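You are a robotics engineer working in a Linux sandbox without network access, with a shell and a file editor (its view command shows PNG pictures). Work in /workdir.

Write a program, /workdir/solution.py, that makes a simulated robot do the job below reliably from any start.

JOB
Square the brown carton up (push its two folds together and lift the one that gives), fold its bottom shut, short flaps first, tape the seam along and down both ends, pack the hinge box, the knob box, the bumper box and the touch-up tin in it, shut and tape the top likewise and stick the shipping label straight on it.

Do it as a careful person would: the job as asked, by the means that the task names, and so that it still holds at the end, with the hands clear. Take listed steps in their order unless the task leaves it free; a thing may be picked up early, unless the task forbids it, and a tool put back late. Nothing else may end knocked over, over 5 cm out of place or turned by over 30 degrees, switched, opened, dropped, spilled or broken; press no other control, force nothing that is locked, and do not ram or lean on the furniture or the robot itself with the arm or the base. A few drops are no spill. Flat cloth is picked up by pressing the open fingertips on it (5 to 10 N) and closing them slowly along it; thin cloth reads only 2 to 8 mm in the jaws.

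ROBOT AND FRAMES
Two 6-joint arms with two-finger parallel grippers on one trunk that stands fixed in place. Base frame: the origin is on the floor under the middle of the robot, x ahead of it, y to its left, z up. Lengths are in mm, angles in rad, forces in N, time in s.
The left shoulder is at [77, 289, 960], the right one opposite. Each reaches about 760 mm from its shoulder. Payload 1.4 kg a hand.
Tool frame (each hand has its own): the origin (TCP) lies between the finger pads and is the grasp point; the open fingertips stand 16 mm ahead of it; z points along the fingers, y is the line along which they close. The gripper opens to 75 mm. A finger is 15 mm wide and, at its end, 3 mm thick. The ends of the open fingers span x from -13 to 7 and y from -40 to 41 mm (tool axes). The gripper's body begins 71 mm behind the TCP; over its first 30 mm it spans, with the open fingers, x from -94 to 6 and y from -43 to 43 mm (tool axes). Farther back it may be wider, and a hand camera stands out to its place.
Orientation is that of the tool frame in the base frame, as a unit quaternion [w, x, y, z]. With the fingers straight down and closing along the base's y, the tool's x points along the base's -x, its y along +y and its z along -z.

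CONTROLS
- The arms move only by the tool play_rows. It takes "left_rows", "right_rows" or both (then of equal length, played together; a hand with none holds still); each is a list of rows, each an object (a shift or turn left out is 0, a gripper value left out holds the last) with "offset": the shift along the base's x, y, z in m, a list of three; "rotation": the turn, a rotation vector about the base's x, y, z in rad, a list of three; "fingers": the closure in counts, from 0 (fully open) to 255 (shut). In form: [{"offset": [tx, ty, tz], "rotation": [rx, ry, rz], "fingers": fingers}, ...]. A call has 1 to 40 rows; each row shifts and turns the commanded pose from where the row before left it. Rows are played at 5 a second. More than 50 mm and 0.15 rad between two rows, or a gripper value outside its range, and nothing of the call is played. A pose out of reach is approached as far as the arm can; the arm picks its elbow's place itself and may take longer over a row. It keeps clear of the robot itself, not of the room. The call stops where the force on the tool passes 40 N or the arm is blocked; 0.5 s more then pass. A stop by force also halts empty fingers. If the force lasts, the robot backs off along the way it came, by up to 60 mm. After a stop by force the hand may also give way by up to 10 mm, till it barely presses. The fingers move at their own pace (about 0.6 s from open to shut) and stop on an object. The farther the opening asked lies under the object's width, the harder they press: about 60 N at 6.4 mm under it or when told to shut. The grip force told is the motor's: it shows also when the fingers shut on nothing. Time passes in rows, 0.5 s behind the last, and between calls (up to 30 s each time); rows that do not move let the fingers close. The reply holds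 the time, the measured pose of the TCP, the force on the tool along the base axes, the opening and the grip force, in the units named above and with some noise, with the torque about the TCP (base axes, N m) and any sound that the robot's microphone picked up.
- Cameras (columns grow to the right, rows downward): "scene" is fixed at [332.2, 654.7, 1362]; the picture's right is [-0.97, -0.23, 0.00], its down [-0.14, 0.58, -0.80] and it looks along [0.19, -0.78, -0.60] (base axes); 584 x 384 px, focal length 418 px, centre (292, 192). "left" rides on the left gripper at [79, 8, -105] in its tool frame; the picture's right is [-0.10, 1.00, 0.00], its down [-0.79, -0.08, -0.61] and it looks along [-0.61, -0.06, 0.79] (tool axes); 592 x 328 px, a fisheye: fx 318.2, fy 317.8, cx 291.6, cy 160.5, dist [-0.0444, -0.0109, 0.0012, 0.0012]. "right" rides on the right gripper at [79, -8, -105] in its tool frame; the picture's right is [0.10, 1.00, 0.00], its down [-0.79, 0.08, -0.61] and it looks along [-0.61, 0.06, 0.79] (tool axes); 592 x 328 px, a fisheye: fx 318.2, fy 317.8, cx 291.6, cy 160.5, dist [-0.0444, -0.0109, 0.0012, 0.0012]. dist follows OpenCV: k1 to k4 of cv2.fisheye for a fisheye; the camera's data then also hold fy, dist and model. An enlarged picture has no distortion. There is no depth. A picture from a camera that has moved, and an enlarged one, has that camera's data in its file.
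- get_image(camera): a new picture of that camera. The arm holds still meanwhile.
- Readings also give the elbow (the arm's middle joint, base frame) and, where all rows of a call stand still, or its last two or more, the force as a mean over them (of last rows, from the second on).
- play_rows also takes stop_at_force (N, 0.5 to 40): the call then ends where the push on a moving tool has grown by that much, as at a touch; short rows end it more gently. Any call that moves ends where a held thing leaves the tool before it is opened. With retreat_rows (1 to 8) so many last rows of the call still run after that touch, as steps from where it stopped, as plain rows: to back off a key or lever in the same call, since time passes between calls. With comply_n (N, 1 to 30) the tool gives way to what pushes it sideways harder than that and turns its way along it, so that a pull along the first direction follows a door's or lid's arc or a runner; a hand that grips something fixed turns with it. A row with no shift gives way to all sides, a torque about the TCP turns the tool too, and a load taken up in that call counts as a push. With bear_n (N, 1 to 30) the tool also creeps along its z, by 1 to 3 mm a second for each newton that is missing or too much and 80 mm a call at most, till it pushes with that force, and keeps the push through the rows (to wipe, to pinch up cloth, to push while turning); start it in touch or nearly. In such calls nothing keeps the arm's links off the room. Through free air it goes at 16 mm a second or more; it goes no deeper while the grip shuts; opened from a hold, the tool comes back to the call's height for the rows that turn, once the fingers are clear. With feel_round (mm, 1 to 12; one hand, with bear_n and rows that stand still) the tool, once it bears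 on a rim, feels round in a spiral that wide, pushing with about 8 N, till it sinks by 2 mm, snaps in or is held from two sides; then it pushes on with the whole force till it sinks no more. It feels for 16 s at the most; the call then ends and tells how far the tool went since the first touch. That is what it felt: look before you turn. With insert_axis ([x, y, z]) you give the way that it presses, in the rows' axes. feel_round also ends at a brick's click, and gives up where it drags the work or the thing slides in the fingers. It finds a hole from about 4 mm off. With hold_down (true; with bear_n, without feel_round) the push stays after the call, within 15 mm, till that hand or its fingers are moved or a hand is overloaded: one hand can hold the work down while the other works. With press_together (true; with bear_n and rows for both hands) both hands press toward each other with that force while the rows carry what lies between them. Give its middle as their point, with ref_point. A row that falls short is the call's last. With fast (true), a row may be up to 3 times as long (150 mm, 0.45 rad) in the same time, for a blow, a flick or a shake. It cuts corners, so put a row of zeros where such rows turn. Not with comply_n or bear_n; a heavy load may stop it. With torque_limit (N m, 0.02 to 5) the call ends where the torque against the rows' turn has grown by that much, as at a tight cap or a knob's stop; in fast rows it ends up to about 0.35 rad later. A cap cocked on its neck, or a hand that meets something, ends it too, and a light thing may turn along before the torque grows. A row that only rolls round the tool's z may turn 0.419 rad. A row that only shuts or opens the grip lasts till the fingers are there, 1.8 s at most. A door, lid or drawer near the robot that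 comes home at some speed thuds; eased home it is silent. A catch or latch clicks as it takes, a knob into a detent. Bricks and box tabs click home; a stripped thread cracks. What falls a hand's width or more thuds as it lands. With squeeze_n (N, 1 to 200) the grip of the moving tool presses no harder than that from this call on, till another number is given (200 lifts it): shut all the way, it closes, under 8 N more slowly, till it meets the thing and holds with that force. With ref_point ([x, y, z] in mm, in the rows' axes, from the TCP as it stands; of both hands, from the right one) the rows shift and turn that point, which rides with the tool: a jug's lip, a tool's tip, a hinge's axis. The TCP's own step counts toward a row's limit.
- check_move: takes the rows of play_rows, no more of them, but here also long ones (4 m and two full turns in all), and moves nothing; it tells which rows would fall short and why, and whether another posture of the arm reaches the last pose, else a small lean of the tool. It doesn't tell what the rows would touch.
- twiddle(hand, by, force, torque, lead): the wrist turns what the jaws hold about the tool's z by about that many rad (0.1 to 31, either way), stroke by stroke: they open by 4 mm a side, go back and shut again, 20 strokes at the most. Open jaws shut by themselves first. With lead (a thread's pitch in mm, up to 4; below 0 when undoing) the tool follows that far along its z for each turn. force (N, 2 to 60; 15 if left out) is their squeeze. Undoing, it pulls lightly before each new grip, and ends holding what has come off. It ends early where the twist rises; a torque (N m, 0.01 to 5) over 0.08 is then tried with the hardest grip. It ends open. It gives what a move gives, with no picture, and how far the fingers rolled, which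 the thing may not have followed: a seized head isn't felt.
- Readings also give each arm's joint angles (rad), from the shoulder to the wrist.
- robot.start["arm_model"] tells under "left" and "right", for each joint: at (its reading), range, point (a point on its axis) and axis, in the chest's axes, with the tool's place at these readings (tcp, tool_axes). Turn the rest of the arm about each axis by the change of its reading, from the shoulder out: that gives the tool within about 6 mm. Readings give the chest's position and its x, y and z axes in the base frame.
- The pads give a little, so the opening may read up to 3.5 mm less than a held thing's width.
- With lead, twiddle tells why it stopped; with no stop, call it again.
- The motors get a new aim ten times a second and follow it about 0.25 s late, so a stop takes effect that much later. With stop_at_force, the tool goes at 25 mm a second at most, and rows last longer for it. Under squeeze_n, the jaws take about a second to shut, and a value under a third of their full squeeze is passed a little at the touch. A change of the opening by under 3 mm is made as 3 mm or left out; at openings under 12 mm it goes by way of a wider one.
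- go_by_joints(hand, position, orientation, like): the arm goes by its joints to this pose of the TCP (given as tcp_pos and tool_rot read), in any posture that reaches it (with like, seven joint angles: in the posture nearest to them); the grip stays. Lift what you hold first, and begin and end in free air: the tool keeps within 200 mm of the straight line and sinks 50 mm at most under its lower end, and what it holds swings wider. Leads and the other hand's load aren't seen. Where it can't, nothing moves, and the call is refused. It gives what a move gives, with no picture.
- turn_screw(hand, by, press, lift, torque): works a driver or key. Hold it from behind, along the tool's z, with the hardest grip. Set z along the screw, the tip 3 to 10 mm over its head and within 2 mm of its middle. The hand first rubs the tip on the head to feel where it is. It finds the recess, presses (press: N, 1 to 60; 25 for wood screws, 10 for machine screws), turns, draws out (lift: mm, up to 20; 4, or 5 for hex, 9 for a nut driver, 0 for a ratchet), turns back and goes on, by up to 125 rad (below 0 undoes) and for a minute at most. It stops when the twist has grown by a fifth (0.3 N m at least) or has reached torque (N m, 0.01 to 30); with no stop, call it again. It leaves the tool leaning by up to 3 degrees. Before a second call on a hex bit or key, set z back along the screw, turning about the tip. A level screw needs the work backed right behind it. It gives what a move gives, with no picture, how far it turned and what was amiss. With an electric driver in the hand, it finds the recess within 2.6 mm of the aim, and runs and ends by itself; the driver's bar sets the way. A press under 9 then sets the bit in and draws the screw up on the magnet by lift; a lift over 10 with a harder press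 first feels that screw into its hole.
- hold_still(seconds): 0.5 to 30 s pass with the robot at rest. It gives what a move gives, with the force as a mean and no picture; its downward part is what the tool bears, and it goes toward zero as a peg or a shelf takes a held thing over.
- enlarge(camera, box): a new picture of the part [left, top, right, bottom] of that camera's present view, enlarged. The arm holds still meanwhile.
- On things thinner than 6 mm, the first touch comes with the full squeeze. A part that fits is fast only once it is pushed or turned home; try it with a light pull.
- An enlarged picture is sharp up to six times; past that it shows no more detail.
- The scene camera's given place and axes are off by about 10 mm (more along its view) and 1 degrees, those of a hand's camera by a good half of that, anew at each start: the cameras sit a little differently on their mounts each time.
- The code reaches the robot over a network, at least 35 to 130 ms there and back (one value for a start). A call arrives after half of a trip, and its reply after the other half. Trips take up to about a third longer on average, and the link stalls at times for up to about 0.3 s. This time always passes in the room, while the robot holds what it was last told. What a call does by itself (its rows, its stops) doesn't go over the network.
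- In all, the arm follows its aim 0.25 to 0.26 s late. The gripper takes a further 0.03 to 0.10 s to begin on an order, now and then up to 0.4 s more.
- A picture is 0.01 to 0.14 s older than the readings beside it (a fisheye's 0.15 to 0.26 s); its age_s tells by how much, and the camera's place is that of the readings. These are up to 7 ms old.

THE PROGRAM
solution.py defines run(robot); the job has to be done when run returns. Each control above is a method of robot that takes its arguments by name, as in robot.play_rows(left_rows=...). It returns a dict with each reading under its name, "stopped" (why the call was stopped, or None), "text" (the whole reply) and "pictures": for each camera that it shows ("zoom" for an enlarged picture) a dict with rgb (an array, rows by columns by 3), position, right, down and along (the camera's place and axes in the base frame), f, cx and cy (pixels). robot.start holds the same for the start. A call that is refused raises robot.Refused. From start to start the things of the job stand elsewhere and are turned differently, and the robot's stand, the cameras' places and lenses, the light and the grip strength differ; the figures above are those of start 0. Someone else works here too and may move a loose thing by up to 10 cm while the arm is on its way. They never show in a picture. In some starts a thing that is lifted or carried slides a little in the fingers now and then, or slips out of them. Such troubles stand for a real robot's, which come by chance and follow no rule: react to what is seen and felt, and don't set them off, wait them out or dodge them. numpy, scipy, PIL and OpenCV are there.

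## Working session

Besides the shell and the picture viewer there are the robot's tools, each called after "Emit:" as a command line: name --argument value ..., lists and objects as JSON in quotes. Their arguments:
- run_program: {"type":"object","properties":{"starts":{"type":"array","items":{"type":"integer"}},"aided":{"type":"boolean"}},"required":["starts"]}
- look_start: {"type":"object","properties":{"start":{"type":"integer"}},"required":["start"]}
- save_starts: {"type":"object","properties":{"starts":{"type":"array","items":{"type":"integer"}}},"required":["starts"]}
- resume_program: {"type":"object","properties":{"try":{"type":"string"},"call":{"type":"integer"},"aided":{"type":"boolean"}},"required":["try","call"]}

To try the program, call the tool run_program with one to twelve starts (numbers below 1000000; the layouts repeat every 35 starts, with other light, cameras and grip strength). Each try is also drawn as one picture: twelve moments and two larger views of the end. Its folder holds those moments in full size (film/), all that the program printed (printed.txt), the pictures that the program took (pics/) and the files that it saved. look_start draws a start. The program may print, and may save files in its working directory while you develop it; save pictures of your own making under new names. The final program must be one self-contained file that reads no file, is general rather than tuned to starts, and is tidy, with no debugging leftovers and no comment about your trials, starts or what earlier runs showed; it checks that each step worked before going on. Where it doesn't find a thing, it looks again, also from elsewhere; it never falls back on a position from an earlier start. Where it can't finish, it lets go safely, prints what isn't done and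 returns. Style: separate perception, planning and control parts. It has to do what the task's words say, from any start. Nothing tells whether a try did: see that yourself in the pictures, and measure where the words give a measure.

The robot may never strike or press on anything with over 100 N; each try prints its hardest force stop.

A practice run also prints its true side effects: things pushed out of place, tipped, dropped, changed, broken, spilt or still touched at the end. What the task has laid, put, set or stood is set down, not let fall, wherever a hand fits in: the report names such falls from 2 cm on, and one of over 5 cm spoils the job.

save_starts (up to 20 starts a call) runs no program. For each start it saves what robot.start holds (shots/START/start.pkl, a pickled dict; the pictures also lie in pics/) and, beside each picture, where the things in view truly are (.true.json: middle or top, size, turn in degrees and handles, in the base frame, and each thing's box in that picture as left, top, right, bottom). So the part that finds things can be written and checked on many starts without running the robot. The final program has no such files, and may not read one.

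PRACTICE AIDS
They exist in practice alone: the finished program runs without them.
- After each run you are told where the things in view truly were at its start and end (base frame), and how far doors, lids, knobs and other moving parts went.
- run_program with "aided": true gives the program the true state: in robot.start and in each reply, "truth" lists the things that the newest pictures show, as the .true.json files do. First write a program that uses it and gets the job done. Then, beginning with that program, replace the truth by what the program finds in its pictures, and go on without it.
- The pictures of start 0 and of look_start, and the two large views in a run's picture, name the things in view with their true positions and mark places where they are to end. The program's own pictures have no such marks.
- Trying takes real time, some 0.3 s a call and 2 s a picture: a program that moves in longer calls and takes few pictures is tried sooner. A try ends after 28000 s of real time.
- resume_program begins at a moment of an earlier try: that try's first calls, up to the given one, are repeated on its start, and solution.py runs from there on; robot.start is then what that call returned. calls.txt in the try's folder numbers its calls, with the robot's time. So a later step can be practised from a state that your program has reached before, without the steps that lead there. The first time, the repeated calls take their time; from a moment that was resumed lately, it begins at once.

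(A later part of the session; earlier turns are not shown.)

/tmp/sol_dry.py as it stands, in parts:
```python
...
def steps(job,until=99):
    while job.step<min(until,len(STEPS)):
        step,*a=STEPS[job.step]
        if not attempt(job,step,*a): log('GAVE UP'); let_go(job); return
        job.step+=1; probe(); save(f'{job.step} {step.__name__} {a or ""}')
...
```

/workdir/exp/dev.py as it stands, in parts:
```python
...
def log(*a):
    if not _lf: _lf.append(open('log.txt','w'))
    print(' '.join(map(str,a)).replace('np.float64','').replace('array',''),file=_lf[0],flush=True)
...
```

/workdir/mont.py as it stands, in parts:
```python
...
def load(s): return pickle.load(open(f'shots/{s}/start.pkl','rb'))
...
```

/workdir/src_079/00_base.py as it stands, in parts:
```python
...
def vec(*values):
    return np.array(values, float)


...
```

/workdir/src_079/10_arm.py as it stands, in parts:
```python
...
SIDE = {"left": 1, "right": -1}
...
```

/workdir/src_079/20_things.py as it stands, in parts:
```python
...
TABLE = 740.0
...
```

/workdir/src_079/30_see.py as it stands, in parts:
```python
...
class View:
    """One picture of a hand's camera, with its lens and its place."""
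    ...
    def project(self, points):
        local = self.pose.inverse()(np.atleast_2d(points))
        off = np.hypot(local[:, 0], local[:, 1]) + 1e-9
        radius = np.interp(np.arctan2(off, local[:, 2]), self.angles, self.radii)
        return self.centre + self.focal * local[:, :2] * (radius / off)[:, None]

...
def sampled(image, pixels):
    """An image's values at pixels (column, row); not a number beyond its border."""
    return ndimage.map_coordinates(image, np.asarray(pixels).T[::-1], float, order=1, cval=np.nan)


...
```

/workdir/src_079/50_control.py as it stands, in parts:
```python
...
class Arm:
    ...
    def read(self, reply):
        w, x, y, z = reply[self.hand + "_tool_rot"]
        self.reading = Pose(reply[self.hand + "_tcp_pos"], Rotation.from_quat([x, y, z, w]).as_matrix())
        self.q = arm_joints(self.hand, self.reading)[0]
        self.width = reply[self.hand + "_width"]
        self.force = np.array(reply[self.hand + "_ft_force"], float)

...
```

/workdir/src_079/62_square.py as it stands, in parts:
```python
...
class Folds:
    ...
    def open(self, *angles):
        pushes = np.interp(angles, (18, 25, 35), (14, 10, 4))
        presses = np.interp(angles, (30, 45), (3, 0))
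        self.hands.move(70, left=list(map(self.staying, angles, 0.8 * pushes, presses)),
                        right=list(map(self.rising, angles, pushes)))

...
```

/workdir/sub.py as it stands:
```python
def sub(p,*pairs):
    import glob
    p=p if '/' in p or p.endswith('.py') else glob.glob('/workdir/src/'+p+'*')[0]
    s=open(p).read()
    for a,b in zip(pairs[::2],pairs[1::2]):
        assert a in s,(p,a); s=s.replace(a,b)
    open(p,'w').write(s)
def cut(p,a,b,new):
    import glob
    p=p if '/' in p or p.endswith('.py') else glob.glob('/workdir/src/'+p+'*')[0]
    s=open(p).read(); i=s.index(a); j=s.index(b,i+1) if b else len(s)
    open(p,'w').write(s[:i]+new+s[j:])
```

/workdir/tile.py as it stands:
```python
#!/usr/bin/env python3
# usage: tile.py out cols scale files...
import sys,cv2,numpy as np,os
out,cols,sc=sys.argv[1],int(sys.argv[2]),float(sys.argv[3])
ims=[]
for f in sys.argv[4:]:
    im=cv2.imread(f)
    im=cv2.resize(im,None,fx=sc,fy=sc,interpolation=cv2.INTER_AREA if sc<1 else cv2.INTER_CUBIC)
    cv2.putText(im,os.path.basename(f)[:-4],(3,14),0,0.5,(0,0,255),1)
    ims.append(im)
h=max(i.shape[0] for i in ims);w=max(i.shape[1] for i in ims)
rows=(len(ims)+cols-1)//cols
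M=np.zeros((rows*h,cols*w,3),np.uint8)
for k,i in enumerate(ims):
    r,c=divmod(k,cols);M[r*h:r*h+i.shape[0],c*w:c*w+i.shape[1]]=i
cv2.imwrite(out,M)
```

```bash
cd /workdir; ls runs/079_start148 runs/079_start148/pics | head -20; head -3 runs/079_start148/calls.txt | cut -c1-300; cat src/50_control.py
```

```text
runs/079_start148:
calls.txt
film
film.png
pics
printed.txt
solution.py

runs/079_start148/pics:
000_left.json
000_left.png
000_right.json
000_right.png
000_scene.json
000_scene.png
005_left.json
005_left.png
009_left.json
009_left.png
012_left.json
1 2.2 s play_rows
2 4.2 s play_rows
3 5.3 s hold_still
# ----------------------------------------------------------------------------
# Control
# ----------------------------------------------------------------------------

class Aim:
    """Where a tool is to be, with what force it is to push there, and how its fingers are to stand."""

    def __init__(self, pose, force=(0, 0, 0), fingers=None):
        self.pose, self.force, self.fingers = pose, np.array(force, float), fingers

    def blend(self, other, t):
        return Aim(self.pose.blend(other.pose, t), self.force + t * (other.force - self.force), other.fingers)


def drawn(path, press, drag):
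    """Aims that press a fingertip down and draw it along some poses against a drag (N)."""
    ways = np.diff([pose.p for pose in path[:1] + path], axis=0)
    return [Aim(pose, drag * way / (np.linalg.norm(way) + 2) - press * EZ) for pose, way in zip(path, ways)]


class Arm:
    """One arm's readings and command, which leads the aim by the joints' friction and give."""

    def __init__(self, hand, reply):
        self.hand = hand
        self.build = Build(hand)
        self.prepare((0, 0, TIP), 75)
        self.release()
        self.read(reply)
        self.restart()

    def read(self, reply):
        w, x, y, z = reply[self.hand + "_tool_rot"]
        self.reading = Pose(reply[self.hand + "_tcp_pos"], Rotation.from_quat([x, y, z, w]).as_matrix())
        self.q = arm_joints(self.hand, self.reading)[0]
        self.width = reply[self.hand + "_width"]
        self.force = np.array(reply[self.hand + "_ft_force"], float)

    def restart(self):
        """Go on from where the arm is, as the robot does at the start and after a stop."""
        self.command, self.sense, self.trim = self.reading, np.zeros(6), np.zeros(6)
        self.aim, self.lost, self.strained = Aim(self.pose), False, False

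    def rebuild(self, errors):
        before = self.pose
        self.build = Build(self.hand, errors)
        self.aim = Aim(self.pose @ before.inverse() @ self.aim.pose)

    @property
    def torques(self):
        """What the gears bear (N m)."""
        return weight_torques(self.hand, self.q) - JOINT_STIFFNESS * (arm_joints(self.hand, self.command)[0] - self.q)

    @property
    def pose(self):
        return self.build.tool(self.q, self.torques)

    @property
    def push(self):
        """The force (N) at the contact, judged by how far the joints trail their command."""
        friction = self.sense * (JOINT_LAG + JOINT_LAG_PER_NM * np.abs(self.torques))
        effort = JOINT_STIFFNESS * (arm_joints(self.hand, self.command)[0] - self.q - friction)
        effort -= joint_torques(self.hand, self.q, self.load[0], self.load[1] * EZ)
        levers = joint_torques(self.hand, self.q, self.contact, np.eye(3))
        doubt = JOINT_STIFFNESS * JOINT_LAG
        return np.linalg.lstsq(levers / doubt[:, None], effort / doubt, rcond=None)[0]

    @property
    def point(self):
        """Where the contact is."""
        return self.pose(self.contact)

    def prepare(self, contact, opening):
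        """Choose the point of the tool that is to touch next, and the opening with which the hand travels."""
        self.contact, self.opening = vec(*contact), opening

    def touching(self, point, R):
        """The tool pose that has the contact at a point."""
        return Pose(point, R) @ Pose(-self.contact)

    def hold(self, thing, spheres, weight):
        """Note that the hand holds a thing, whose pose is given in the tool frame."""
        self.held, self.load = (placed(thing, spheres),), (thing.p, weight)

    def release(self):
        self.held, self.load = (), (vec(0, 0, 0), 0.0)

    @property
    def spheres(self):
        return placed(self.build.seat, arm_spheres(self.hand, self.build.joints(self.pose)[0], self.width, self.held))

    def spheres_at(self, q):
        return placed(self.build.seat, arm_spheres(self.hand, q, self.width if self.held else self.opening, self.held))

    def joints_for(self, pose):
        q, margin = self.build.joints(pose)
        if margin < -0.05:
            raise Failure(f"the {self.hand} hand cannot reach {pose.p.round()}")
        return q

    def command_for(self, aim, slack=False):
        """Advance to the next aim and give the pose to command for it.

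        With slack, a command that lies far ahead is taken back by as much as the joints' friction makes up for.
        """
        q = self.joints_for(aim.pose)
        self.sense = np.clip(self.sense + (q - self.build.joints(self.aim.pose)[0]) / 0.003, -1, 1)
        self.aim = aim
        weight = weight_torques(self.hand, q)
        effort = (joint_torques(self.hand, q, self.contact, aim.force)
                  + joint_torques(self.hand, q, self.load[0], self.load[1] * EZ))
        sense = -0.5 * np.tanh(effort / 0.1) if slack and self.strained else self.sense
        lead = sense * (JOINT_LAG + JOINT_LAG_PER_NM * np.abs(effort - weight)) + effort / JOINT_STIFFNESS
        reading = q - self.build.twist(weight - JOINT_STIFFNESS * lead)
        q = np.clip(reading + lead + self.trim, JOINT_RANGE[:, 0] + 0.03, JOINT_RANGE[:, 1] - 0.03)
        q[2] = max(q[2], FOREARM_BEND + 0.2)
        command = arm_chain(self.hand, q)[0]
        self.strained = (command.gap(arm_chain(self.hand, reading)[0])[0]
                         > np.clip(6 * np.linalg.norm(aim.force), 38, 90))
        return command.shifted(max(0, -body_gap(command)) * EX)

    def correct(self):
        """Lead the joints on by what they still lack; those that have to turn back get less lead at first."""
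        lack = self.build.joints(self.aim.pose)[0] - self.build.joints(self.pose)[0]
        leading = self.sense * np.sign(lack) > 0.7
        self.trim = np.clip(self.trim + 0.9 * lack * leading, -0.03, 0.03)
        self.sense = np.where(leading | (np.abs(lack) < 0.002), self.sense, np.sign(lack) * (0.8, 0.8, 0.75, 1, 1, 1))


class Hands:
    """Moves both arms along aims."""

    def __init__(self, robot):
        self.robot, self.sounds = robot, ""
        self.arms = {hand: Arm(hand, robot.start) for hand in SIDE}
        self.left, self.right = self.arms["left"], self.arms["right"]

    def __getitem__(self, hand):
        return self.arms[hand]

    def move(self, speed=180.0, rest=0, options=None, **paths):
        """Take each named hand through its aims (or poses) at a speed in mm/s; paths run in step."""
        paths = {hand: [a if isinstance(a, Aim) else Aim(a) for a in (path if isinstance(path, list) else [path])]
                 for hand, path in paths.items()}
        rows = {hand: [] for hand in paths}
        last = {hand: self[hand].aim for hand in paths}
        for index in range(max(map(len, paths.values()))):
            goals = {hand: path[min(index, len(path) - 1)] for hand, path in paths.items()}
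            count = 1
            for hand, goal in goals.items():
                distance, angle = last[hand].pose.gap(goal.pose)
                push = np.linalg.norm(goal.force - last[hand].force)
                count = max(count, 5 * max(distance, 250 * angle, 3 * push) / speed, angle / 0.135)
            count = int(np.ceil(count - 1e-6))
            for hand, goal in goals.items():
                rows[hand] += [last[hand].blend(goal, (k + 1) / count) for k in range(count)]
            last = goals
        if speed > 55:
            for hand, aims in rows.items():
                before = ([self[hand].aim] + aims)[-2]
                aims[-1:] = [before.blend(aims[-1], share) for share in (0.6, 0.88, 1)]
        self.play({hand: aims + [aims[-1]] * rest for hand, aims in rows.items()}, options or {})

    def play(self, aims, options):
        """Play one aim a row. No call may end with a command far ahead, since that counts as a blocked arm."""
        steps, rows = [dict(zip(aims, together)) for together in zip(*aims.values())], []
        for step in steps:
            rows += self.rows_to(step)
            if len(rows) > 32 or step is steps[-1]:
                if step is not steps[-1]:
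                    rows += self.rows_to(step) * 2
                if any(self[hand].strained for hand in step):
                    rows += self.rows_to(step) + self.rows_to(step, slack=True)
                self.send(rows, options)
                rows = []

    def rows_to(self, aims, slack=False):
        """The rows that take the hands on to their next aims."""
        commands = {hand: self[hand].command_for(aim, slack) for hand, aim in aims.items()}
        gaps = np.array([self[hand].command.gap(command) for hand, command in commands.items()])
        parts = int(max(1, np.ceil((gaps / (49.0, 0.149)).max())))
        row = {}
        for hand, command in commands.items():
            arm = self[hand]
            row[hand] = {"offset": ((command.p - arm.command.p) / parts / 1000).tolist(),
                         "rotation": (turn_vector(command.R @ arm.command.R.T) / parts).tolist()}
            if aims[hand].fingers is not None:
                row[hand]["fingers"] = int(np.clip(round(255 * (1 - aims[hand].fingers / 75)), 0, 255))
            arm.command = command
        return [row] * parts

    def send(self, rows, options):
        for first in range(0, len(rows), 40):
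            batch = {hand + "_rows": [row[hand] for row in rows[first:first + 40]] for hand in rows[0]}
            reply = self.robot.play_rows(**batch, **options)
            for arm in self.arms.values():
                arm.read(reply)
            self.sounds += "".join(line for line in reply["text"].splitlines() if line.startswith("heard"))
            if reply["stopped"] or "out of reach" in reply["text"]:
                for hand in SIDE if reply["stopped"] else rows[0]:
                    self[hand].restart()
                    if not reply["stopped"]:
                        self.take_over(hand)
                    self[hand].lost = True
                raise Failure("an arm was held up on its way")

    def take_over(self, hand):
        """Get to know an arm's command again after a call that was cut short."""
        arm = self[hand]
        x, y, z, w = Rotation.from_matrix(arm.reading.R).as_quat().tolist()
        arm.restart()
        with contextlib.suppress(self.robot.Refused):
            arm.read(self.robot.go_by_joints(hand=hand, position=arm.reading.p.tolist(), orientation=[w, x, y, z]))

    def listen(self):
        """What has been heard since this was last asked."""
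        sounds, self.sounds = self.sounds, ""
        return sounds

    def wait(self, seconds):
        reply = self.robot.hold_still(seconds=seconds)
        for arm in self.arms.values():
            arm.read(reply)

    def settle(self, *hands, within=1.5):
        """Bring free hands to their aims more exactly."""
        self.wait(0.5)
        for _ in range(3):
            off = [hand for hand in hands if np.linalg.norm(
                self[hand].pose(self[hand].contact) - self[hand].aim.pose(self[hand].contact)) > within]
            if not off:
                return
            for hand in off:
                self[hand].correct()
            self.play({hand: [self[hand].aim] * 2 for hand in off}, {})

    def travel(self, hand, goal, obstacles, speed=230.0):
        """Take a hand to a pose along a way that keeps clear of the obstacles and the other arm."""
        arm = self[hand]
        way = find_way(arm, self[OTHER[hand]].spheres, obstacles,
                       arm.build.joints(arm.aim.pose)[0], arm.joints_for(goal))
        poses = [arm.build.seat @ arm_chain(hand, q)[0] for q in way]
        steps = [max(np.multiply(a.gap(b), (1, 340))) for a, b in zip(poses, poses[1:])]
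        along = np.cumsum(np.r_[0, np.maximum(steps, 1e-3)])
        strides = np.cumsum([0.5] + [1] * int(along[-1] * 5 / speed - 0.8) + [0.7, 0.4, 0.2])
        marks = np.interp(strides[:-1] / strides[-1] * along[-1], along, range(len(poses)))
        path = [poses[int(mark)].blend(poses[int(mark) + 1], mark % 1) for mark in marks] + [goal]
        arm.trim = np.zeros(6)
        fingers = None if arm.held else arm.opening
        self.play({hand: [Aim(pose, fingers=fingers) for pose in path + [goal]]}, {})
        if arm.lost and not arm.held:
            self.wait(0.5)
            self.take_over(hand)
            self.move(60, **{hand: goal})

    def back_off(self, hand, obstacles):
        """Stop pushing, and take a hand a short way straight to where it has most room."""
        arm, other = self[hand], self[OTHER[hand]].spheres
        here, back = arm.pose, -45 * arm.pose.R[:, 2]
        shifts = [60 * EZ, back, back + 60 * EZ, 200 * EZ, *(rz(yaw) @ (35, 0, 50) for yaw in range(0, 360, 90))]

        def merit(shift):
            poses = [here.shifted(share * shift) for share in (0.2, 0.5, 1)]
            return arm.build.joints(poses[-1])[1] > 0, sum(ease(arm, pose, other, obstacles) for pose in poses)

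        self.move(80, **{hand: [here, here.shifted(max(shifts, key=merit))]})

    def grip(self, squeeze=200.0, **widths):
        """Set the opening (mm) of the named hands."""
        aims = {hand: [Aim(self[hand].aim.pose, self[hand].aim.force, width)] * 3 for hand, width in widths.items()}
        self.play(aims, {"squeeze_n": squeeze})
```

```bash
cd /workdir && cat src/65_flaps.py src/78_label.py; sed -n '/^def guess_flat_carton/,/^def /p;/^def table_map/,/^def /p;/^def best_place/,/^def /p' src/35_find.py; sed -n 1,75p src/30_see.py
```

```text
def fold_pair(job, flaps, stages, leans, along, torque):
    """Fold two facing upper flaps with closed fingertips, and hold them till their creases have set.

    Each hand has its flap, its stages (the flap's angle, the fingertip's distance from the crease and an added press)
    and the tool's axes, in the carton's frame, at some angles. The pushes are balanced, since the carton is light.
    """
    hands, carton = job.hands, job.carton
    cartons = [carton.folded({flap: max(stages[hand][index][0], carton.upper[flap]) for hand, flap in flaps.items()})
               for index in range(len(stages["left"]))]
    paths, pushes = {hand: [] for hand in flaps}, {hand: [] for hand in flaps}
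    for hand, flap in flaps.items():
        lean = Slerp(list(leans[hand]), Rotation.from_matrix(list(leans[hand].values())))
        for angle, radius, press in stages[hand]:
            point, way = carton.folded({flap: angle}).on_flap(flap, radius, SIDE[hand] * along)
            R = lean(np.clip(angle, min(leans[hand]), max(leans[hand]))).as_matrix()
            paths[hand].append(hands[hand].touching(point, carton.pose.R @ R @ DOWN))
            pushes[hand].append(way * 1000 * torque / radius * np.clip((angle - carton.upper[flap]) / 20, 0, 1)
                                - press * EZ)
    for pair in zip(*pushes.values()):
        weaker, stronger = sorted(pair, key=lambda push: np.hypot(*push[:2]))
        weaker[:2] = -stronger[:2]
    paths, last = job.leaned(paths, cartons), stages["left"][-1][0]
    job.close_in(**{hand: path[0] for hand, path in paths.items()})
    job.possible = [carton.folded(dict.fromkeys(flaps.values(), 0.6 * last))]
    job.possible += [carton.folded({flap: 0.6 * last}) for flap in flaps.values()]
    hands.settle(*SIDE, within=3)
    hands.move(90, **{hand: list(map(Aim, path, pushes[hand])) for hand, path in paths.items()})
    hands.wait(8)
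    reached = {flap: carton.flap_angle(flap, hands[hand].point) for hand, flap in flaps.items()}
    log("  FOLD", reached)
    arcs = {hand: {angle: pose for (angle, *_), pose in zip(stages[hand], path) if angle > 0.28 * last}
            for hand, path in paths.items()}
    hands.move(110, **{hand: list(arc.values())[::-1] for hand, arc in arcs.items()})
    job.carton = carton.folded({flap: 0.6 * min(angle, last) for flap, angle in reached.items()})
    find_carton(job)


def fold_short_flaps(job):
    """Press the short flaps so far in that they stay level."""
    leans = {}
    for hand, side in SIDE.items():
        job.hands[hand].prepare((-1, 0, TIP), 0)
        leans[hand] = {angle: rz(-90) @ rx(-side * tilt) @ ry(pitch)
                       for angle, tilt, pitch in ((0, 55, -15), (90, 20, 0), (135, 2, 8))}
    arc = [(angle, 54, 0) for angle in (-20, 0, 20, 45, 70, 95, 120, 140, 157)]
    fold_pair(job, {"left": LEFT, "right": RIGHT}, dict.fromkeys(SIDE, arc), leans, 33, 0.2)


def crease_long_flaps(job):
    """Lay the long flaps down in turn, while the other hand steadies the carton; they spring back to half shut."""
    for hand in SIDE:
        job.hands[hand].prepare((3, 0, TIP), 0)
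    leans = {"left": {0: rx(-50), 90: rx(-35)}, "right": {0: rx(30) @ ry(-38), 90: rx(25) @ ry(-25)}}
    first = "right" if job.carton.upper[FAR] > job.carton.upper[NEAR] + 20 else "left"
    arc = [(angle, 68, 0) for angle in (-15, 0, 15, 30, 50, 70, 92)]
    stages = {first: arc + [(92, 68, 5)] * 6 + arc[-1:], OTHER[first]: [(-35, 30, 0)] + [(0, 28, 0)] * 6 + arc}
    fold_pair(job, {"left": NEAR, "right": FAR}, stages, leans, 0, 0.48)


def fold_flaps(job, place, yaw):
    """Fold the upper flaps, the short ones first; for those the carton stands at a place and a yaw."""
    if min(job.carton.upper[[LEFT, RIGHT]]) < 84:
        turn_to(job, place, yaw, 2)
        fold_short_flaps(job)
    if min(job.carton.upper[[LEFT, RIGHT]]) < 84:
        raise Failure("a short flap does not stay down")
    if min(job.carton.upper[[NEAR, FAR]]) < 40:
        turn_to(job, "tape", 45, 1.5)
        crease_long_flaps(job)
    if min(job.carton.upper[[NEAR, FAR]]) < 40:
        raise Failure("a long flap does not fold")


PINCH = Pose((-50, 0, 0), ry(22) @ rx(90) @ ry(-90) @ DOWN) @ Pose((0, 0, -8))
LABEL_PLACE = Pose((0, -42, LID + CARD))


def take_label(job):
    """Pinch the label's free end and draw it off its feeder."""
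    hands, arm = job.hands, job.hands.right
    label, goal = search(job, "right", "label"), job.carton.pose @ LABEL_PLACE
    arm.prepare((0, 0, 8), 30)

    def paths(numbers):
        pinch = Pose(PINCH(arm.contact), turn(numbers[0] * EZ) @ PINCH.R) @ Pose(-arm.contact)
        return {"right": [label @ pinch, label @ pinch.shifted((-28, 0, 0)), label @ pinch.shifted((-75, 0, 40)),
                          goal @ pinch.shifted((10, 0, 30)), goal @ pinch.shifted((-60, 0, 30))]}

    pinch = label.inverse() @ paths(job.tuned(paths, lambda numbers: [job.carton] * 5, 1))["right"][0]
    approach(job, "right", "label", pinch.shifted((-50, 0, 45)))
    hands.move(80, right=label @ pinch.shifted((-28, 0, 0)))
    hands.settle("right")
    for back in (0, 6, 12):
        tool = label @ pinch.shifted(-back * EX)
        hands.move(50, right=tool)
        hands.settle("right")
        hands.grip(right=0)
        log("  PINCH", arm.width)
        if arm.width < 2:
            break
        hands.grip(right=arm.opening)
    else:
        raise Failure("the fingers catch the label's feeder")
    hands.move(30, rest=2, right=tool.shifted(label.R @ (-28, 0, 5)))
    hands.move(40, right=tool.shifted(label.R @ (-80, 0, 45)))
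    hands.move(80, right=tool.shifted(label.R @ (-80, 0, 150)))
    if refine([job.look("right")], LOOKS["label"], label)[0]:
        raise Failure("the label is still on its feeder")
    arm.hold(pinch.inverse(), np.array([(-10, 0, -35, 55)]), 0)
    job.borrowed["right"] = "label", label, pinch


def lay_label(job):
    """Lay the held label along the shut top, hanging end first, and press it on."""
    hands, pinch, goal = job.hands, job.borrowed["right"][2], job.carton.pose @ LABEL_PLACE
    hands.right.contact = vec(0, 0, 8)
    hands.left.prepare((3, 0, TIP), 0)

    def held(along, up):
        return goal @ pinch.shifted((along, 0, up - CARD))

    def finger(along, up=0, press=0):
        return Aim(goal @ hands.left.touching((along, 0, up - CARD), rz(-70) @ ry(-30) @ DOWN), -press * EZ)

    job.close_in(right=held(26, 130))
    hands.settle("right")
    hands.move(40, rest=2, right=[held(26, 62), held(11, 40), held(2, 16), held(0, 9)])
    hands.right.release()
    job.labelled = True
    job.travel("left", finger(30, 30).pose)
    hands.move(40, rest=2, left=[finger(30), finger(30, press=8)])
    hands.grip(right=10)
    hands.move(40, right=held(-33, 16))
    hands.move(right=held(-73, 60))
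    job.rest("right")
    for last, along in ((30, -5), (-5, -42)):
        hands.move(50, rest=2,
                   left=[finger(last), finger(last, 14), finger(along, 14), finger(along), finger(along, press=8)])
    hands.move(60, left=[finger(-42), finger(-42, 40)])


def stick_label(job):
    job.rest("left")
    if not job.labelled and not job.hands.right.held:
        take_label(job)
    if not job.labelled:
        lay_label(job)
    goal = job.carton.pose @ LABEL_PLACE
    views = [job.look_at("left", goal.p, (-60, 60, 300))]
    label = refine(views, LOOKS["label"], goal)[0]
    carton = fit_carton(views, job.carton)[0]
    log("  LABEL", label and ((carton.pose.inverse() @ label).p, label.yaw - carton.pose.yaw))
    if label is None or abs(wrap(label.yaw - carton.pose.yaw, 90)) > 10:
        raise Failure("the label does not lie straight on the carton")


def table_map(views, look, height):
    """For each place at a height: from 1 where all views show a thing's colours to -1 where they show its backdrop."""
    votes = []
    for view in views:
        image = np.where(view.blots(look.colours), 1.0, -2.0 * view.mask(*look.backdrop))
        votes.append(np.nan_to_num(from_above(view, image, height)) * steepness(view, height) ** 2)
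    return (np.sum(votes, 0) / (np.abs(votes).sum(0) + 0.1)).astype(np.float32)


def best_place(votes, look, yaws, allowed=True):
def best_place(votes, look, yaws, allowed=True):
    """The x, y and yaw at which a thing covers most votes and has fewest round it, and a score of up to 1."""
    half = int(max(np.linalg.norm(np.abs(solid).sum(0)[:2]) for solid in look.solids) / CELL) + 6
    offsets = np.mgrid[-half:half + 1, -half:half + 1, :1].reshape(3, -1).T * CELL
    found = []
    for yaw in yaws:
        gaps = ray_gaps(offsets, np.tile(unit((1e-3, 2e-3, -1)), (len(offsets), 1)), look.at(Pose(R=rz(yaw))))
        inside, around = gaps < 0, np.abs(gaps - 16) < 8
        weights = (2 * inside / inside.sum() - around / around.sum()).reshape(2 * half + 1, -1) / 3
        score = np.where(allowed, cv2.filter2D(votes, -1, weights, borderType=cv2.BORDER_REPLICATE), -1)
        found.append((score.max(), *GRID.reshape(-1, 2)[score.argmax()], yaw))
    score, *place = max(found)
    return vec(*place), score


def match(views, look, solids, guess, spread, reach=15):
def guess_flat_carton(views):
    """Rough x, y and yaw of the flat carton's lower long wall, or None."""
    look = Look(["card"], ["plain"], [block(Pose(), (LENGTH + WIDTH, WALL + 2 * FLAP, CARD))])
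    (*middle, yaw), score = best_place(table_map(views, look, TABLE + 10), look, range(-180, 0, 5))
    if score < 0.3:
        return None
    darkness = []
    for turned in (yaw, yaw + 180):
        sheet = Pose((*middle, TABLE + 12), rz(turned))
        lines = [sheet([(along, y, 0) for along in range(-62, -8)]) for y in (-115, -95, -75, 75, 95, 115)]
        dips = []
        for view, line in itertools.product(views, lines):
            pixels = view.project(line)
            if (sampled(view.depth, pixels) > 0.2).all():
                light = sampled(view.colour[..., 1], pixels)
                dips.append((np.minimum(light[:-12], light[12:]) / light[6:-6]).max())
        darkness.append(np.mean(dips + [1]))
    yaw += 180 * int(np.argmax(darkness))
    return vec(*(middle - WIDTH / 2 * vec(cosd(yaw), sind(yaw))), yaw)


def finger_corners(views):
# ----------------------------------------------------------------------------
# Perception: pictures, colours and outlines
# ----------------------------------------------------------------------------

# A tint is log(red / green) and log(green / blue), taken against the table's grey, and so is the light.
# A colour is a sector of tints and a range of light: hue and its spread (degrees), then the ranges of depth and light.
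COLOURS = {"card": (55, 14, 0.19, 0.62, 0, 9), "tape": (58, 14, 0.58, 9, 0, 9), "red": (10, 20, 0.45, 9, 0, 9),
           "blue": (-125, 25, 0.17, 9, 0, 9), "green": (132, 22, 0.14, 9, 0, 9), "yellow": (78, 10, 0.28, 9, 0, 9),
           "gaudy": (0, 181, 0.35, 9, 0, 9), "plain": (0, 181, 0, 0.13, 0.62, 9), "grey": (0, 181, 0, 0.13, 0.3, 9),
           "table": (0, 181, 0, 0.13, 0.62, 1.25), "white": (0, 181, 0, 0.13, 1.3, 9),
           "dark": (0, 181, 0, 0.4, 0, 0.62)}


class View:
    """One picture of a hand's camera, with its lens and its place."""

    def __init__(self, picture, camera):
        self.camera, self.rgb = camera, picture["rgb"]
        self.pose = Pose(picture["position"], Rotation.from_matrix(
            np.column_stack([picture["right"], picture["down"], picture["along"]])).as_matrix())
        self.focal = vec(picture["f"], picture.get("fy", picture["f"]))
        self.centre = vec(picture["cx"], picture["cy"])
        self.angles = np.linspace(0, 1.3, 400)
        self.radii = self.angles * np.polyval([*picture["dist"][::-1], 1], self.angles ** 2)
        self.colour = cv2.GaussianBlur(self.rgb.astype(np.float32), (0, 0), 0.7) + 4
        tint, green = -np.diff(np.log(self.colour), axis=2), self.colour[..., 1]
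        pixels = self.project([(x, y, TABLE) for x in range(340, 700, 12) for y in range(-520, 480, 12)])
        sample = np.column_stack([sampled(image, pixels) for image in (tint[..., 0], tint[..., 1], green)])
        grey = sample[(np.linalg.norm(sample[:, :2] - (0.02, 0.08), axis=1) < 0.19) & (np.abs(sample[:, 2] - 150) < 75)]
        grey = np.median(grey, axis=0) if len(grey) > 20 else vec(0.02, 0.1, 125)
        self.depth, self.hue = cv2.cartToPolar(tint[..., 0] - grey[0], tint[..., 1] - grey[1], angleInDegrees=True)
        self.light = green / grey[2]
        self.hidden = np.zeros(self.depth.shape, np.uint8)
        self.posture = self.width = self.blockers = None

    def project(self, points):
        local = self.pose.inverse()(np.atleast_2d(points))
        off = np.hypot(local[:, 0], local[:, 1]) + 1e-9
        radius = np.interp(np.arctan2(off, local[:, 2]), self.angles, self.radii)
        return self.centre + self.focal * local[:, :2] * (radius / off)[:, None]

    def rays(self, pixels):
        """Unit directions of pixels, in the camera's axes."""
        plane = (np.atleast_2d(pixels) - self.centre) / self.focal
        radius = np.hypot(*plane.T) + 1e-9
        angle = np.interp(radius, self.radii, self.angles)
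        return np.column_stack([plane * (np.sin(angle) / radius)[:, None], np.cos(angle)])

    def hide(self, spheres):
        """Mark what lies behind spheres as not seen."""
        local = self.pose.inverse()(spheres[:, :3])
        for pixel, point, radius in zip(self.project(spheres[:, :3]), local, spheres[:, 3]):
            if point[2] > radius:
                size = self.focal[0] * radius / np.linalg.norm(point)
                cv2.circle(self.hidden, tuple(map(int, pixel)), int(size * 1.1), 1, -1)

    def ride(self, build, margin):
        """Put a hand's picture in its place, and mark the hand and some pixels round it as not seen."""
        tool, width = build.tool(*self.posture), self.width
        self.pose = tool @ build.mount
        self.hidden[:] = 0
        self.hide(self.blockers)
        body = list(itertools.product((-94, -20), np.linspace(-60, 60, 7), (-57, -100)))
        fingers = [[(x, side * (width / 2 + y), z)
                    for z, xs, ys in ((16, (6.5, -9), (0, 3.5)), (-30, (6.5, -55), (0, 10)), (-66, (6.5, -94), (0, 29)))
                    for x in xs for y in ys]
                   for side in (-1, 1)]
        for points in fingers + [body]:
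            hull = cv2.convexHull(self.project(tool(points)).astype(np.int32))
            cv2.fillConvexPoly(self.hidden, hull, 1)
            cv2.polylines(self.hidden, [hull], True, 1, 2 * margin)

    def coloured(self, *colours):
        """Where the picture has one of the colours."""
        found = [(np.abs(wrap(self.hue - hue)) < spread) & (self.depth >= pale) & (self.depth < deep)
```

```bash
cd /workdir && for s in 148 145 143 150; do echo == $s; grep -v "play_rows$\|hold_still$\|get_image$" runs/079_start$s/calls.txt | head -14 | cut -c1-200; done; sed -n 195,239p runs/079_start148/calls.txt | tr '\n' ';'; ls runs/079_start154/pics | grep png | head -32 | tr '\n' ' '; python3 tile.py v/a.png 4 0.55 $(ls runs/079_start154/pics/*.png | sed -n 4,26p)
```

```text
== 148
180 339.4 s go_by_joints
181 340.2 s go_by_joints
183 342.0 s go_by_joints
185 343.8 s go_by_joints
187 345.7 s go_by_joints
189 347.7 s go_by_joints
191 349.5 s go_by_joints
193 351.4 s go_by_joints
198 360.1 s go_by_joints
202 366.6 s go_by_joints
222 419.2 s go_by_joints
223 420.0 s go_by_joints
225 421.8 s go_by_joints
227 423.7 s go_by_joints
== 145
116 208.9 s go_by_joints
118 211.1 s go_by_joints
120 212.6 s go_by_joints
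132 233.2 s go_by_joints
== 143
776 1505.7 s go_by_joints
780 1510.5 s go_by_joints
== 150
318 604.5 s go_by_joints
322 611.6 s go_by_joints
195 355.4 s play_rows;196 358.2 s play_rows;197 359.3 s hold_still;198 360.1 s go_by_joints;199 361.3 s play_rows;200 364.7 s play_rows;201 365.8 s hold_still;202 366.6 s go_by_joints;203 367.8 s play_rows;204 373.3 s play_rows;205 374.3 s hold_still;206 374.4 s get_image;207 379.1 s play_rows;208 380.2 s hold_still;209 380.3 s get_image;210 394.4 s play_rows;211 398.0 s play_rows;212 399.1 s hold_still;213 399.1 s get_image;214 400.3 s hold_still;215 400.4 s get_image;216 401.5 s hold_still;217 402.5 s play_rows;218 403.5 s play_rows;219 408.7 s play_rows;220 417.3 s hold_still;221 418.4 s play_rows;222 419.2 s go_by_joints;223 420.0 s go_by_joints;224 421.0 s play_rows;225 421.8 s go_by_joints;226 422.9 s play_rows;227 423.7 s go_by_joints;228 424.7 s play_rows;229 425.5 s go_by_joints;230 427.5 s play_rows;231 429.5 s play_rows;232 432.1 s play_rows;233 433.2 s hold_still;234 434.0 s go_by_joints;235 435.2 s play_rows;236 438.8 s play_rows;237 439.8 s hold_still;238 440.6 s go_by_joints;239 441.8 s play_rows;000_left.png 000_right.png 000_scene.png 005_left.png 009_left.png 012_left.png 016_left.png 020_left.png 023_left.png 027_left.png 030_left.png 034_left.png 038_left.png 042_left.png 046_right.png 049_right.png 053_right.png 057_right.png 061_right.png 065_right.png 068_right.png 072_right.png 076_right.png 080_right.png 083_right.png 087_right.png 091_left.png 094_left.png 098_left.png 102_left.png 105_left.png 109_left.png 
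```

View /workdir/v/a.png

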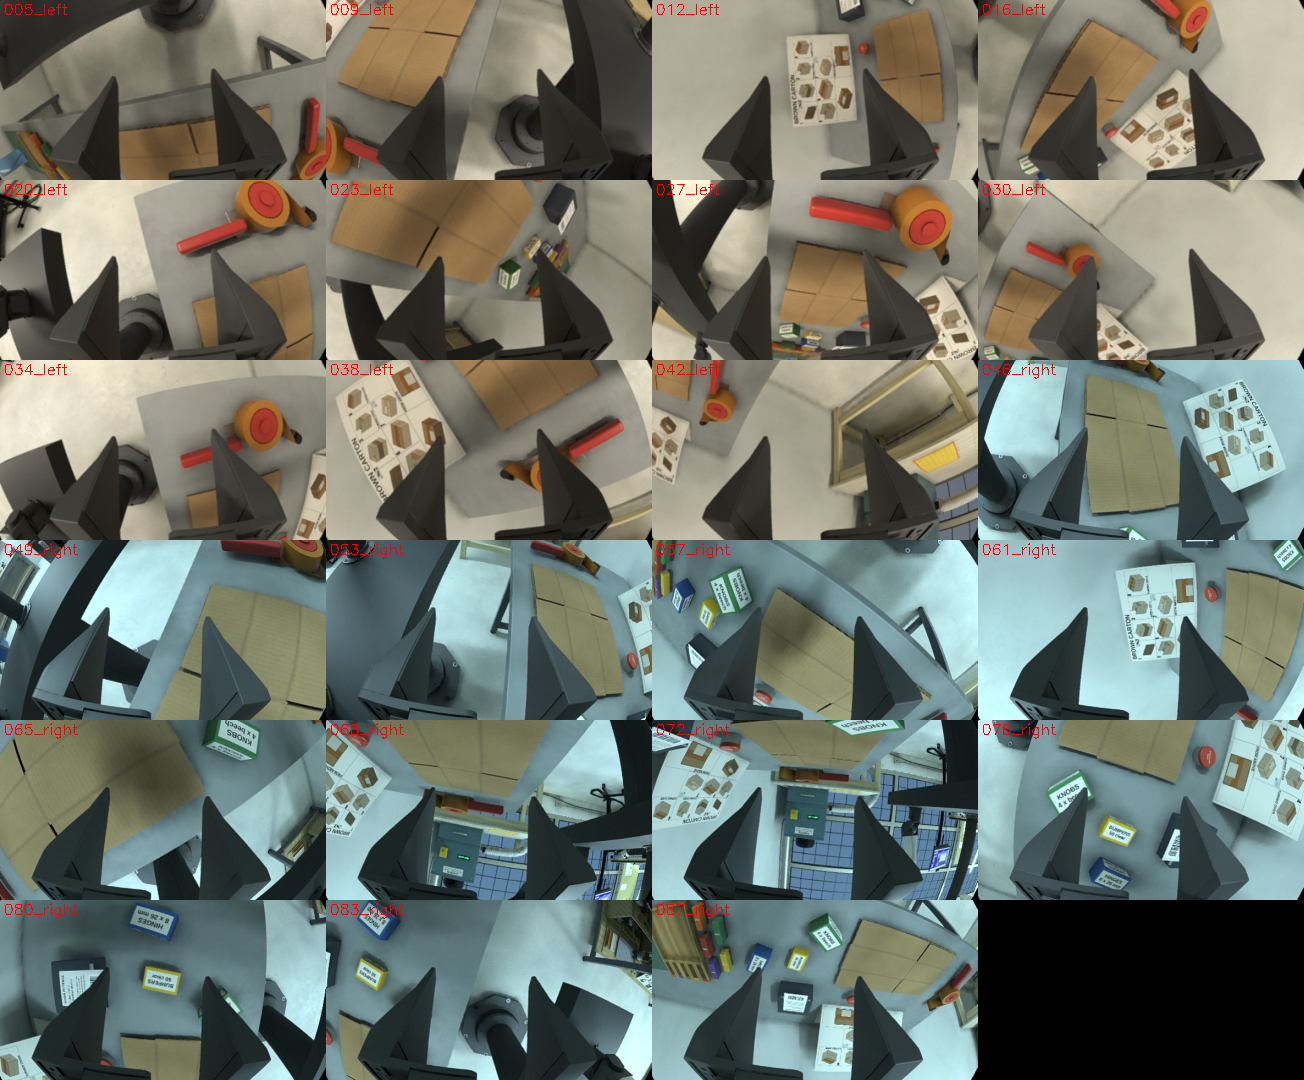

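View /workdir/runs/079_start148/film.png

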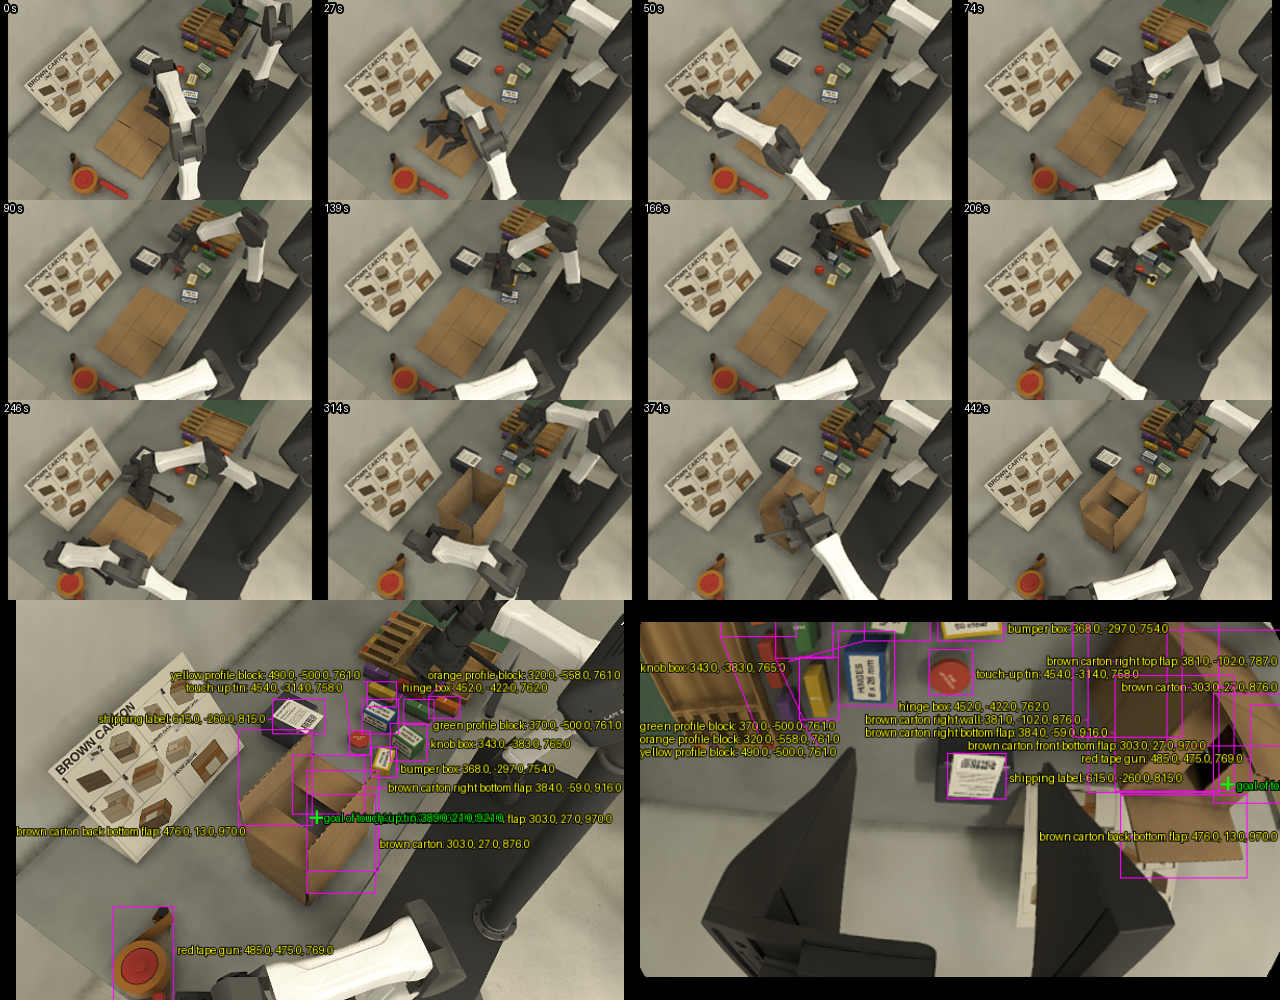

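```bash
cd /workdir && cat > exp/cast.py <<'E'
exec(open('/workdir/exp/m.py').read())
def pic(f):
    p=json.load(open(f[:-4]+'.json')); p['rgb']=cv2.imread(f)[...,::-1].copy(); return p
if __name__=='__main__':
  for run in sorted(glob.glob('runs/07[59]_*')):
    out=[]
    for cam in ('left','right'):
        G=[]
        for f in sorted(glob.glob(f'{run}/pics/0??_{cam}.png'))[1:11]:
            v=View(pic(f),cam); tint=-np.diff(np.log(v.colour),axis=2)
            fg=tint[305:325,300:420].reshape(-1,2); 
            px=v.project([(x,y,TABLE) for x in range(340,700,12) for y in range(-520,480,12)])
            s=np.column_stack([sampled(i,px) for i in (tint[...,0],tint[...,1],v.colour[...,1])]); f0=np.median(fg,0)
            g=s[(np.linalg.norm(s[:,:2]-f0-(0.02,0.05),axis=1)<0.17)&(abs(s[:,2]-150)<85)]
            if len(g)>20: G.append(np.r_[np.median(g,0),f0,np.median(v.colour[305:325,300:420,1])])
        out.append(f'{np.median(G,0)} sd {np.std(G,0)[[0,1,3,4]].max():.2f}')
    print(run[9:],*out)
E
python3 exp/cast.py; cat exp/dev.py
```

```text
start111 [  0.02   0.07 144.32   0.04   0.07  61.53] sd 0.02 [  0.01   0.07 119.75   0.02   0.1   52.08] sd 0.07
start112 [  0.04   0.15 133.4    0.04   0.14  49.44] sd 0.02 [  0.03   0.16 134.03   0.04   0.17  49.54] sd 0.02
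start114 [  0.02   0.08 135.32   0.03   0.1   54.28] sd 0.02 [  0.     0.05 161.09   0.     0.06 144.89] sd 0.10
start116 [ -0.03   0.07 147.71  -0.03   0.08  64.32] sd 0.01 [  0.     0.1  140.62   0.01   0.12  41.25] sd 0.02
start118 [  0.05   0.17 132.64   0.06   0.17  58.93] sd 0.01 [  0.01   0.15 132.72   0.03   0.18  48.74] sd 0.03
start121 [  0.03   0.13 136.7    0.05   0.15  64.78] sd 0.02 [ -0.03   0.07 172.77  -0.01   0.09  65.26] sd 0.02
start124 [  0.03   0.14 118.93   0.04   0.15  49.34] sd 0.02 [  0.     0.11 105.06   0.01   0.14  36.67] sd 0.03
start128 [  0.05   0.14 128.2    0.06   0.14  53.08] sd 0.01 [  0.01   0.1  118.07   0.03   0.13  46.53] sd 0.03
start132 [  0.02   0.12 129.75   0.04   0.12  48.81] sd 0.02 [  0.06   0.15 114.69   0.08   0.18  91.26] sd 0.09
start135 [  0.06   0.1  121.88   0.08   0.11  44.62] sd 0.02 [  0.01   0.05 121.06   0.01   0.06  74.15] sd 0.12
start138 [  0.01   0.11 130.13   0.02   0.12  57.49] sd 0.01 [  0.02   0.14 122.34   0.02   0.16 103.84] sd 0.12
start139 [  0.03   0.06 115.49   0.04   0.06  43.66] sd 0.02 [ -0.05   0.05 120.21  -0.04   0.05  36.77] sd 0.01
start143 [ -0.07   0.06 140.6   -0.07   0.05  63.14] sd 0.01 [ -0.05   0.07 139.06  -0.05   0.08  69.81] sd 0.02
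start144 [ -0.05   0.02 124.12  -0.04   0.02  40.54] sd 0.02 [  0.01   0.05 129.63   0.01   0.05  97.65] sd 0.04
start145 [ -0.02   0.04 140.09  -0.02   0.04  52.22] sd 0.01 [  0.01   0.05 169.14   0.03   0.08  56.46] sd 0.02
start148 [  0.03   0.12 112.97   0.04   0.11  44.58] sd 0.02 [  0.01   0.16 123.98   0.02   0.17  87.79] sd 0.11
start150 [  0.04   0.12 136.92   0.05   0.13  49.81] sd 0.02 [  0.03   0.11 148.79   0.04   0.12 128.67] sd 0.11
start152 [  0.02   0.12 139.33   0.03   0.11  54.13] sd 0.01 [  0.     0.12 127.28   0.     0.14  99.53] sd 0.12
start154 [  0.02   0.1  124.63   0.04   0.1   54.62] sd 0.02 [ -0.23  -0.04 135.6   -0.24  -0.03 119.46] sd 0.13
start157 [  0.05   0.12 120.51   0.06   0.12  41.55] sd 0.02 [  0.04   0.11 136.38   0.05   0.12 130.94] sd 0.13
start160 [  0.01   0.1  123.96   0.03   0.11  51.16] sd 0.02 [ -0.01   0.09 131.35   0.     0.11  40.08] sd 0.02
start162 [  0.03   0.13 156.84   0.04   0.13  64.83] sd 0.02 [ -0.     0.12 129.86   0.     0.13  71.02] sd 0.03
start168 [  0.06   0.16 133.35   0.08   0.16  52.95] sd 0.02 [  0.06   0.12 145.02   0.07   0.14  44.49] sd 0.03
start172 [ -0.03   0.1  134.8   -0.02   0.11  58.01] sd 0.02 [  0.03   0.13 140.89   0.04   0.16 112.02] sd 0.09


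# ---- development harness
import pickle, time, json, os, traceback
np.set_printoptions(linewidth=250,suppress=True,precision=1)
DRY=False; CAP=[1100]
STEPS=sum(STAGES.values(),[])
class Proxy:
    def __init__(s,robot,n0=0): s._r=robot; s.n=s.n0=n0; s.start=robot.start; s.Refused=robot.Refused; s.last=robot.start; s.T={}; s._t(robot.start)
    def _t(s,r):
        s.now={t['name'].replace('brown carton ',''):t for t in r.get('truth',[])}; s.T.update(s.now)
    def __getattr__(s,k):
        f=getattr(s._r,k)
        def g(**kw):
            assert s.n-s.n0<CAP[0],'too many calls'
            r=f(**kw); s.n+=1; s._t(r)
            if 'time_s' in r: s.last=r
            if r['stopped']: log('  STOP',s.n,r['stopped'],[(a.command.p,r.get(h+'_tcp_pos')) for h,a in _S['job'].hands.arms.items()])
            for l in r['text'].split('\n'):
                if l and k=='play_rows' and not l.startswith(('time_s','left_','right_','chest','left joints','right joints','stops so','stopped')): log('  TEXT',s.n,l)
            if k!='play_rows' and r.get('pictures'): s.pic=r['pictures']
            return r
        return g
_lf=[]; _S={}
def log(*a):
    if not _lf: _lf.append(open('log.txt','w'))
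    print(' '.join(map(str,a)).replace('np.float64','').replace('array',''),file=_lf[0],flush=True)
def abbr(n): return ''.join(w[0] for w in n.split()).upper()
def tline(T):
    c=T.get('brown carton')
    return ' '.join(f"{abbr(n)}={t['now']:.0f}" for n,t in sorted(T.items(),key=lambda x:x[0].split()[::-1]) if 'now' in t)+(f" C={c['centre']} yaw {c['yaw']} tilt {c['tilt']}" if c else '')
def probe(tag=''): log(f"  T#{_S['robot'].n}",tag,tline(_S['robot'].now))
TL=probe
class _P(pickle.Pickler):
    def persistent_id(s,o): return 'robot' if type(o) is Proxy else None
class _U(pickle.Unpickler):
    def persistent_load(s,i): return _S['robot']
    def find_class(s,m,n): return globals()[n] if n in globals() and not m.startswith(('numpy','scipy')) else super().find_class(m,n)
def save(tag=None):
    r=_S['robot']
    if not DRY:
        with open(f'st/{r.n}.pkl','wb') as f: _P(f).dump((_S['job'],r.T))
    if tag: log(f"== {tag} at call {r.n} t{r.last['time_s']} cpu {time.process_time():.0f} real {time.time()-_S['t0']:.0f}")
_play=Hands.play
def play(self,aims,options):
    ok=_play(self,aims,options); r=self.robot
    for h in aims:
        a=self[h]; log(f"#{r.n} t{r.last['time_s']} {h[0]} aim",a.aim.pose(a.contact),'err',a.pose(a.contact)-a.aim.pose(a.contact),np.degrees(turn_vector(a.pose.R@a.aim.pose.R.T)),'P',a.push,'w',a.width,'g',round(a.command.gap(a.reading)[0]))
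    save(); return ok
Hands.play=play
_look=Job.look
def look(self,*a,**k):
    if DRY: return None
    v=_look(self,*a,**k); r=self.robot; p=dict(r.pic[v.camera]); p['rgb']=cv2.imencode('.png',p['rgb'])[1]
    pickle.dump((p,v.camera,v.pose.p,v.pose.R,v.posture,cv2.imencode('.png',v.hidden)[1],r.now),open(f'st/v{r.n:04d}.pkl','wb')); v.n=r.n; save(); return v
Job.look=look
def snap(cam='scene',tag=''):
    robot=_S['robot']; r=robot.get_image(camera=cam)
    cv2.imwrite(f'st/{robot.n:04d}_{cam}_{tag}.jpg',r['pictures'][cam]['rgb'][...,::-1]); return robot.now
def setup(robot):
    import sys,types
    if __name__ not in sys.modules or not hasattr(sys.modules[__name__],'Arm'):
        m=sys.modules.setdefault(__name__,types.ModuleType(__name__)); m.__dict__.update({k:v for k,v in globals().items() if isinstance(v,type)})
    os.makedirs('st',exist_ok=True); _S['t0']=time.time()
    robot=_S['robot']=Proxy(robot,RESUME[1] if RESUME else 0); job=Job(robot); job.step=0
    if RESUME:
        n=RESUME[1]
        while not os.path.exists(f'/workdir/runs/{RESUME[0]}/st/{n}.pkl'): n-=1; assert n>0
        old,T=_U(open(f'/workdir/runs/{RESUME[0]}/st/{n}.pkl','rb')).load(); robot.T={**T,**robot.T}
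        for o,w in [(old,job),(old.hands,job.hands)]+[(old.hands[h],job.hands[h]) for h in SIDE]:
            for k,v in w.__dict__.items(): o.__dict__.setdefault(k,v)
        job=old
    _S['job']=job
    return robot,job
def steps(job,until=99):
    while job.step<min(until,len(STEPS)):
        step,*a=STEPS[job.step]
        if not attempt(job,step,*a): log('GAVE UP'); let_go(job); return
        job.step+=1; probe(); save(f'{job.step} {step.__name__} {a or ""}')
def run(robot):
    robot,job=setup(robot)
    try: main(robot,job,job.hands)
    except Exception: log('ERROR',traceback.format_exc()[-900:]); DRY and print(traceback.format_exc()[-700:])
```

```bash
cd /workdir && PYTHONPATH=. python3 - <<'E'
from sub import *
sub('30','''        pixels = self.project([(x, y, TABLE) for x in range(340, 700, 12) for y in range(-520, 480, 12)])
        sample = np.column_stack([sampled(image, pixels) for image in (tint[..., 0], tint[..., 1], green)])
        grey = sample[(np.linalg.norm(sample[:, :2] - (0.02, 0.08), axis=1) < 0.19) & (np.abs(sample[:, 2] - 150) < 75)]
        grey = np.median(grey, axis=0) if len(grey) > 20 else vec(0.02, 0.1, 125)
''','''        grey = self.table_grey(tint, green)
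''','''    def project(self, points):''','''    def table_grey(self, tint, green):
        """The table's tint and brightness; the gripper's grey body, at the picture's foot, shows the colour cast."""
        middle = int(self.centre[0]) + 60 * SIDE[self.camera]
        cast = np.median(tint[-16:-2, middle - 45:middle + 45], axis=(0, 1))
        pixels = self.project([(x, y, TABLE) for x in range(340, 700, 12) for y in range(-520, 480, 12)])
        sample = np.column_stack([sampled(image, pixels) for image in (tint[..., 0], tint[..., 1], green)])
        grey = sample[(np.linalg.norm(sample[:, :2] - cast, axis=1) < 0.16) & (np.abs(sample[:, 2] - 150) < 75)]
        return np.median(grey, axis=0) if len(grey) > 20 else vec(*cast - 0.01, 125)

    def project(self, points):''')
E
grep -n "^SIDE" src/*.py; cat > exp/g6.py <<'E'
def main(robot,job,H):
    CAP[0]=235; steps(job)
E
NODRY=1 ./mk g6
```

```text
src/10_arm.py:5:SIDE = {"left": 1, "right": -1}
```

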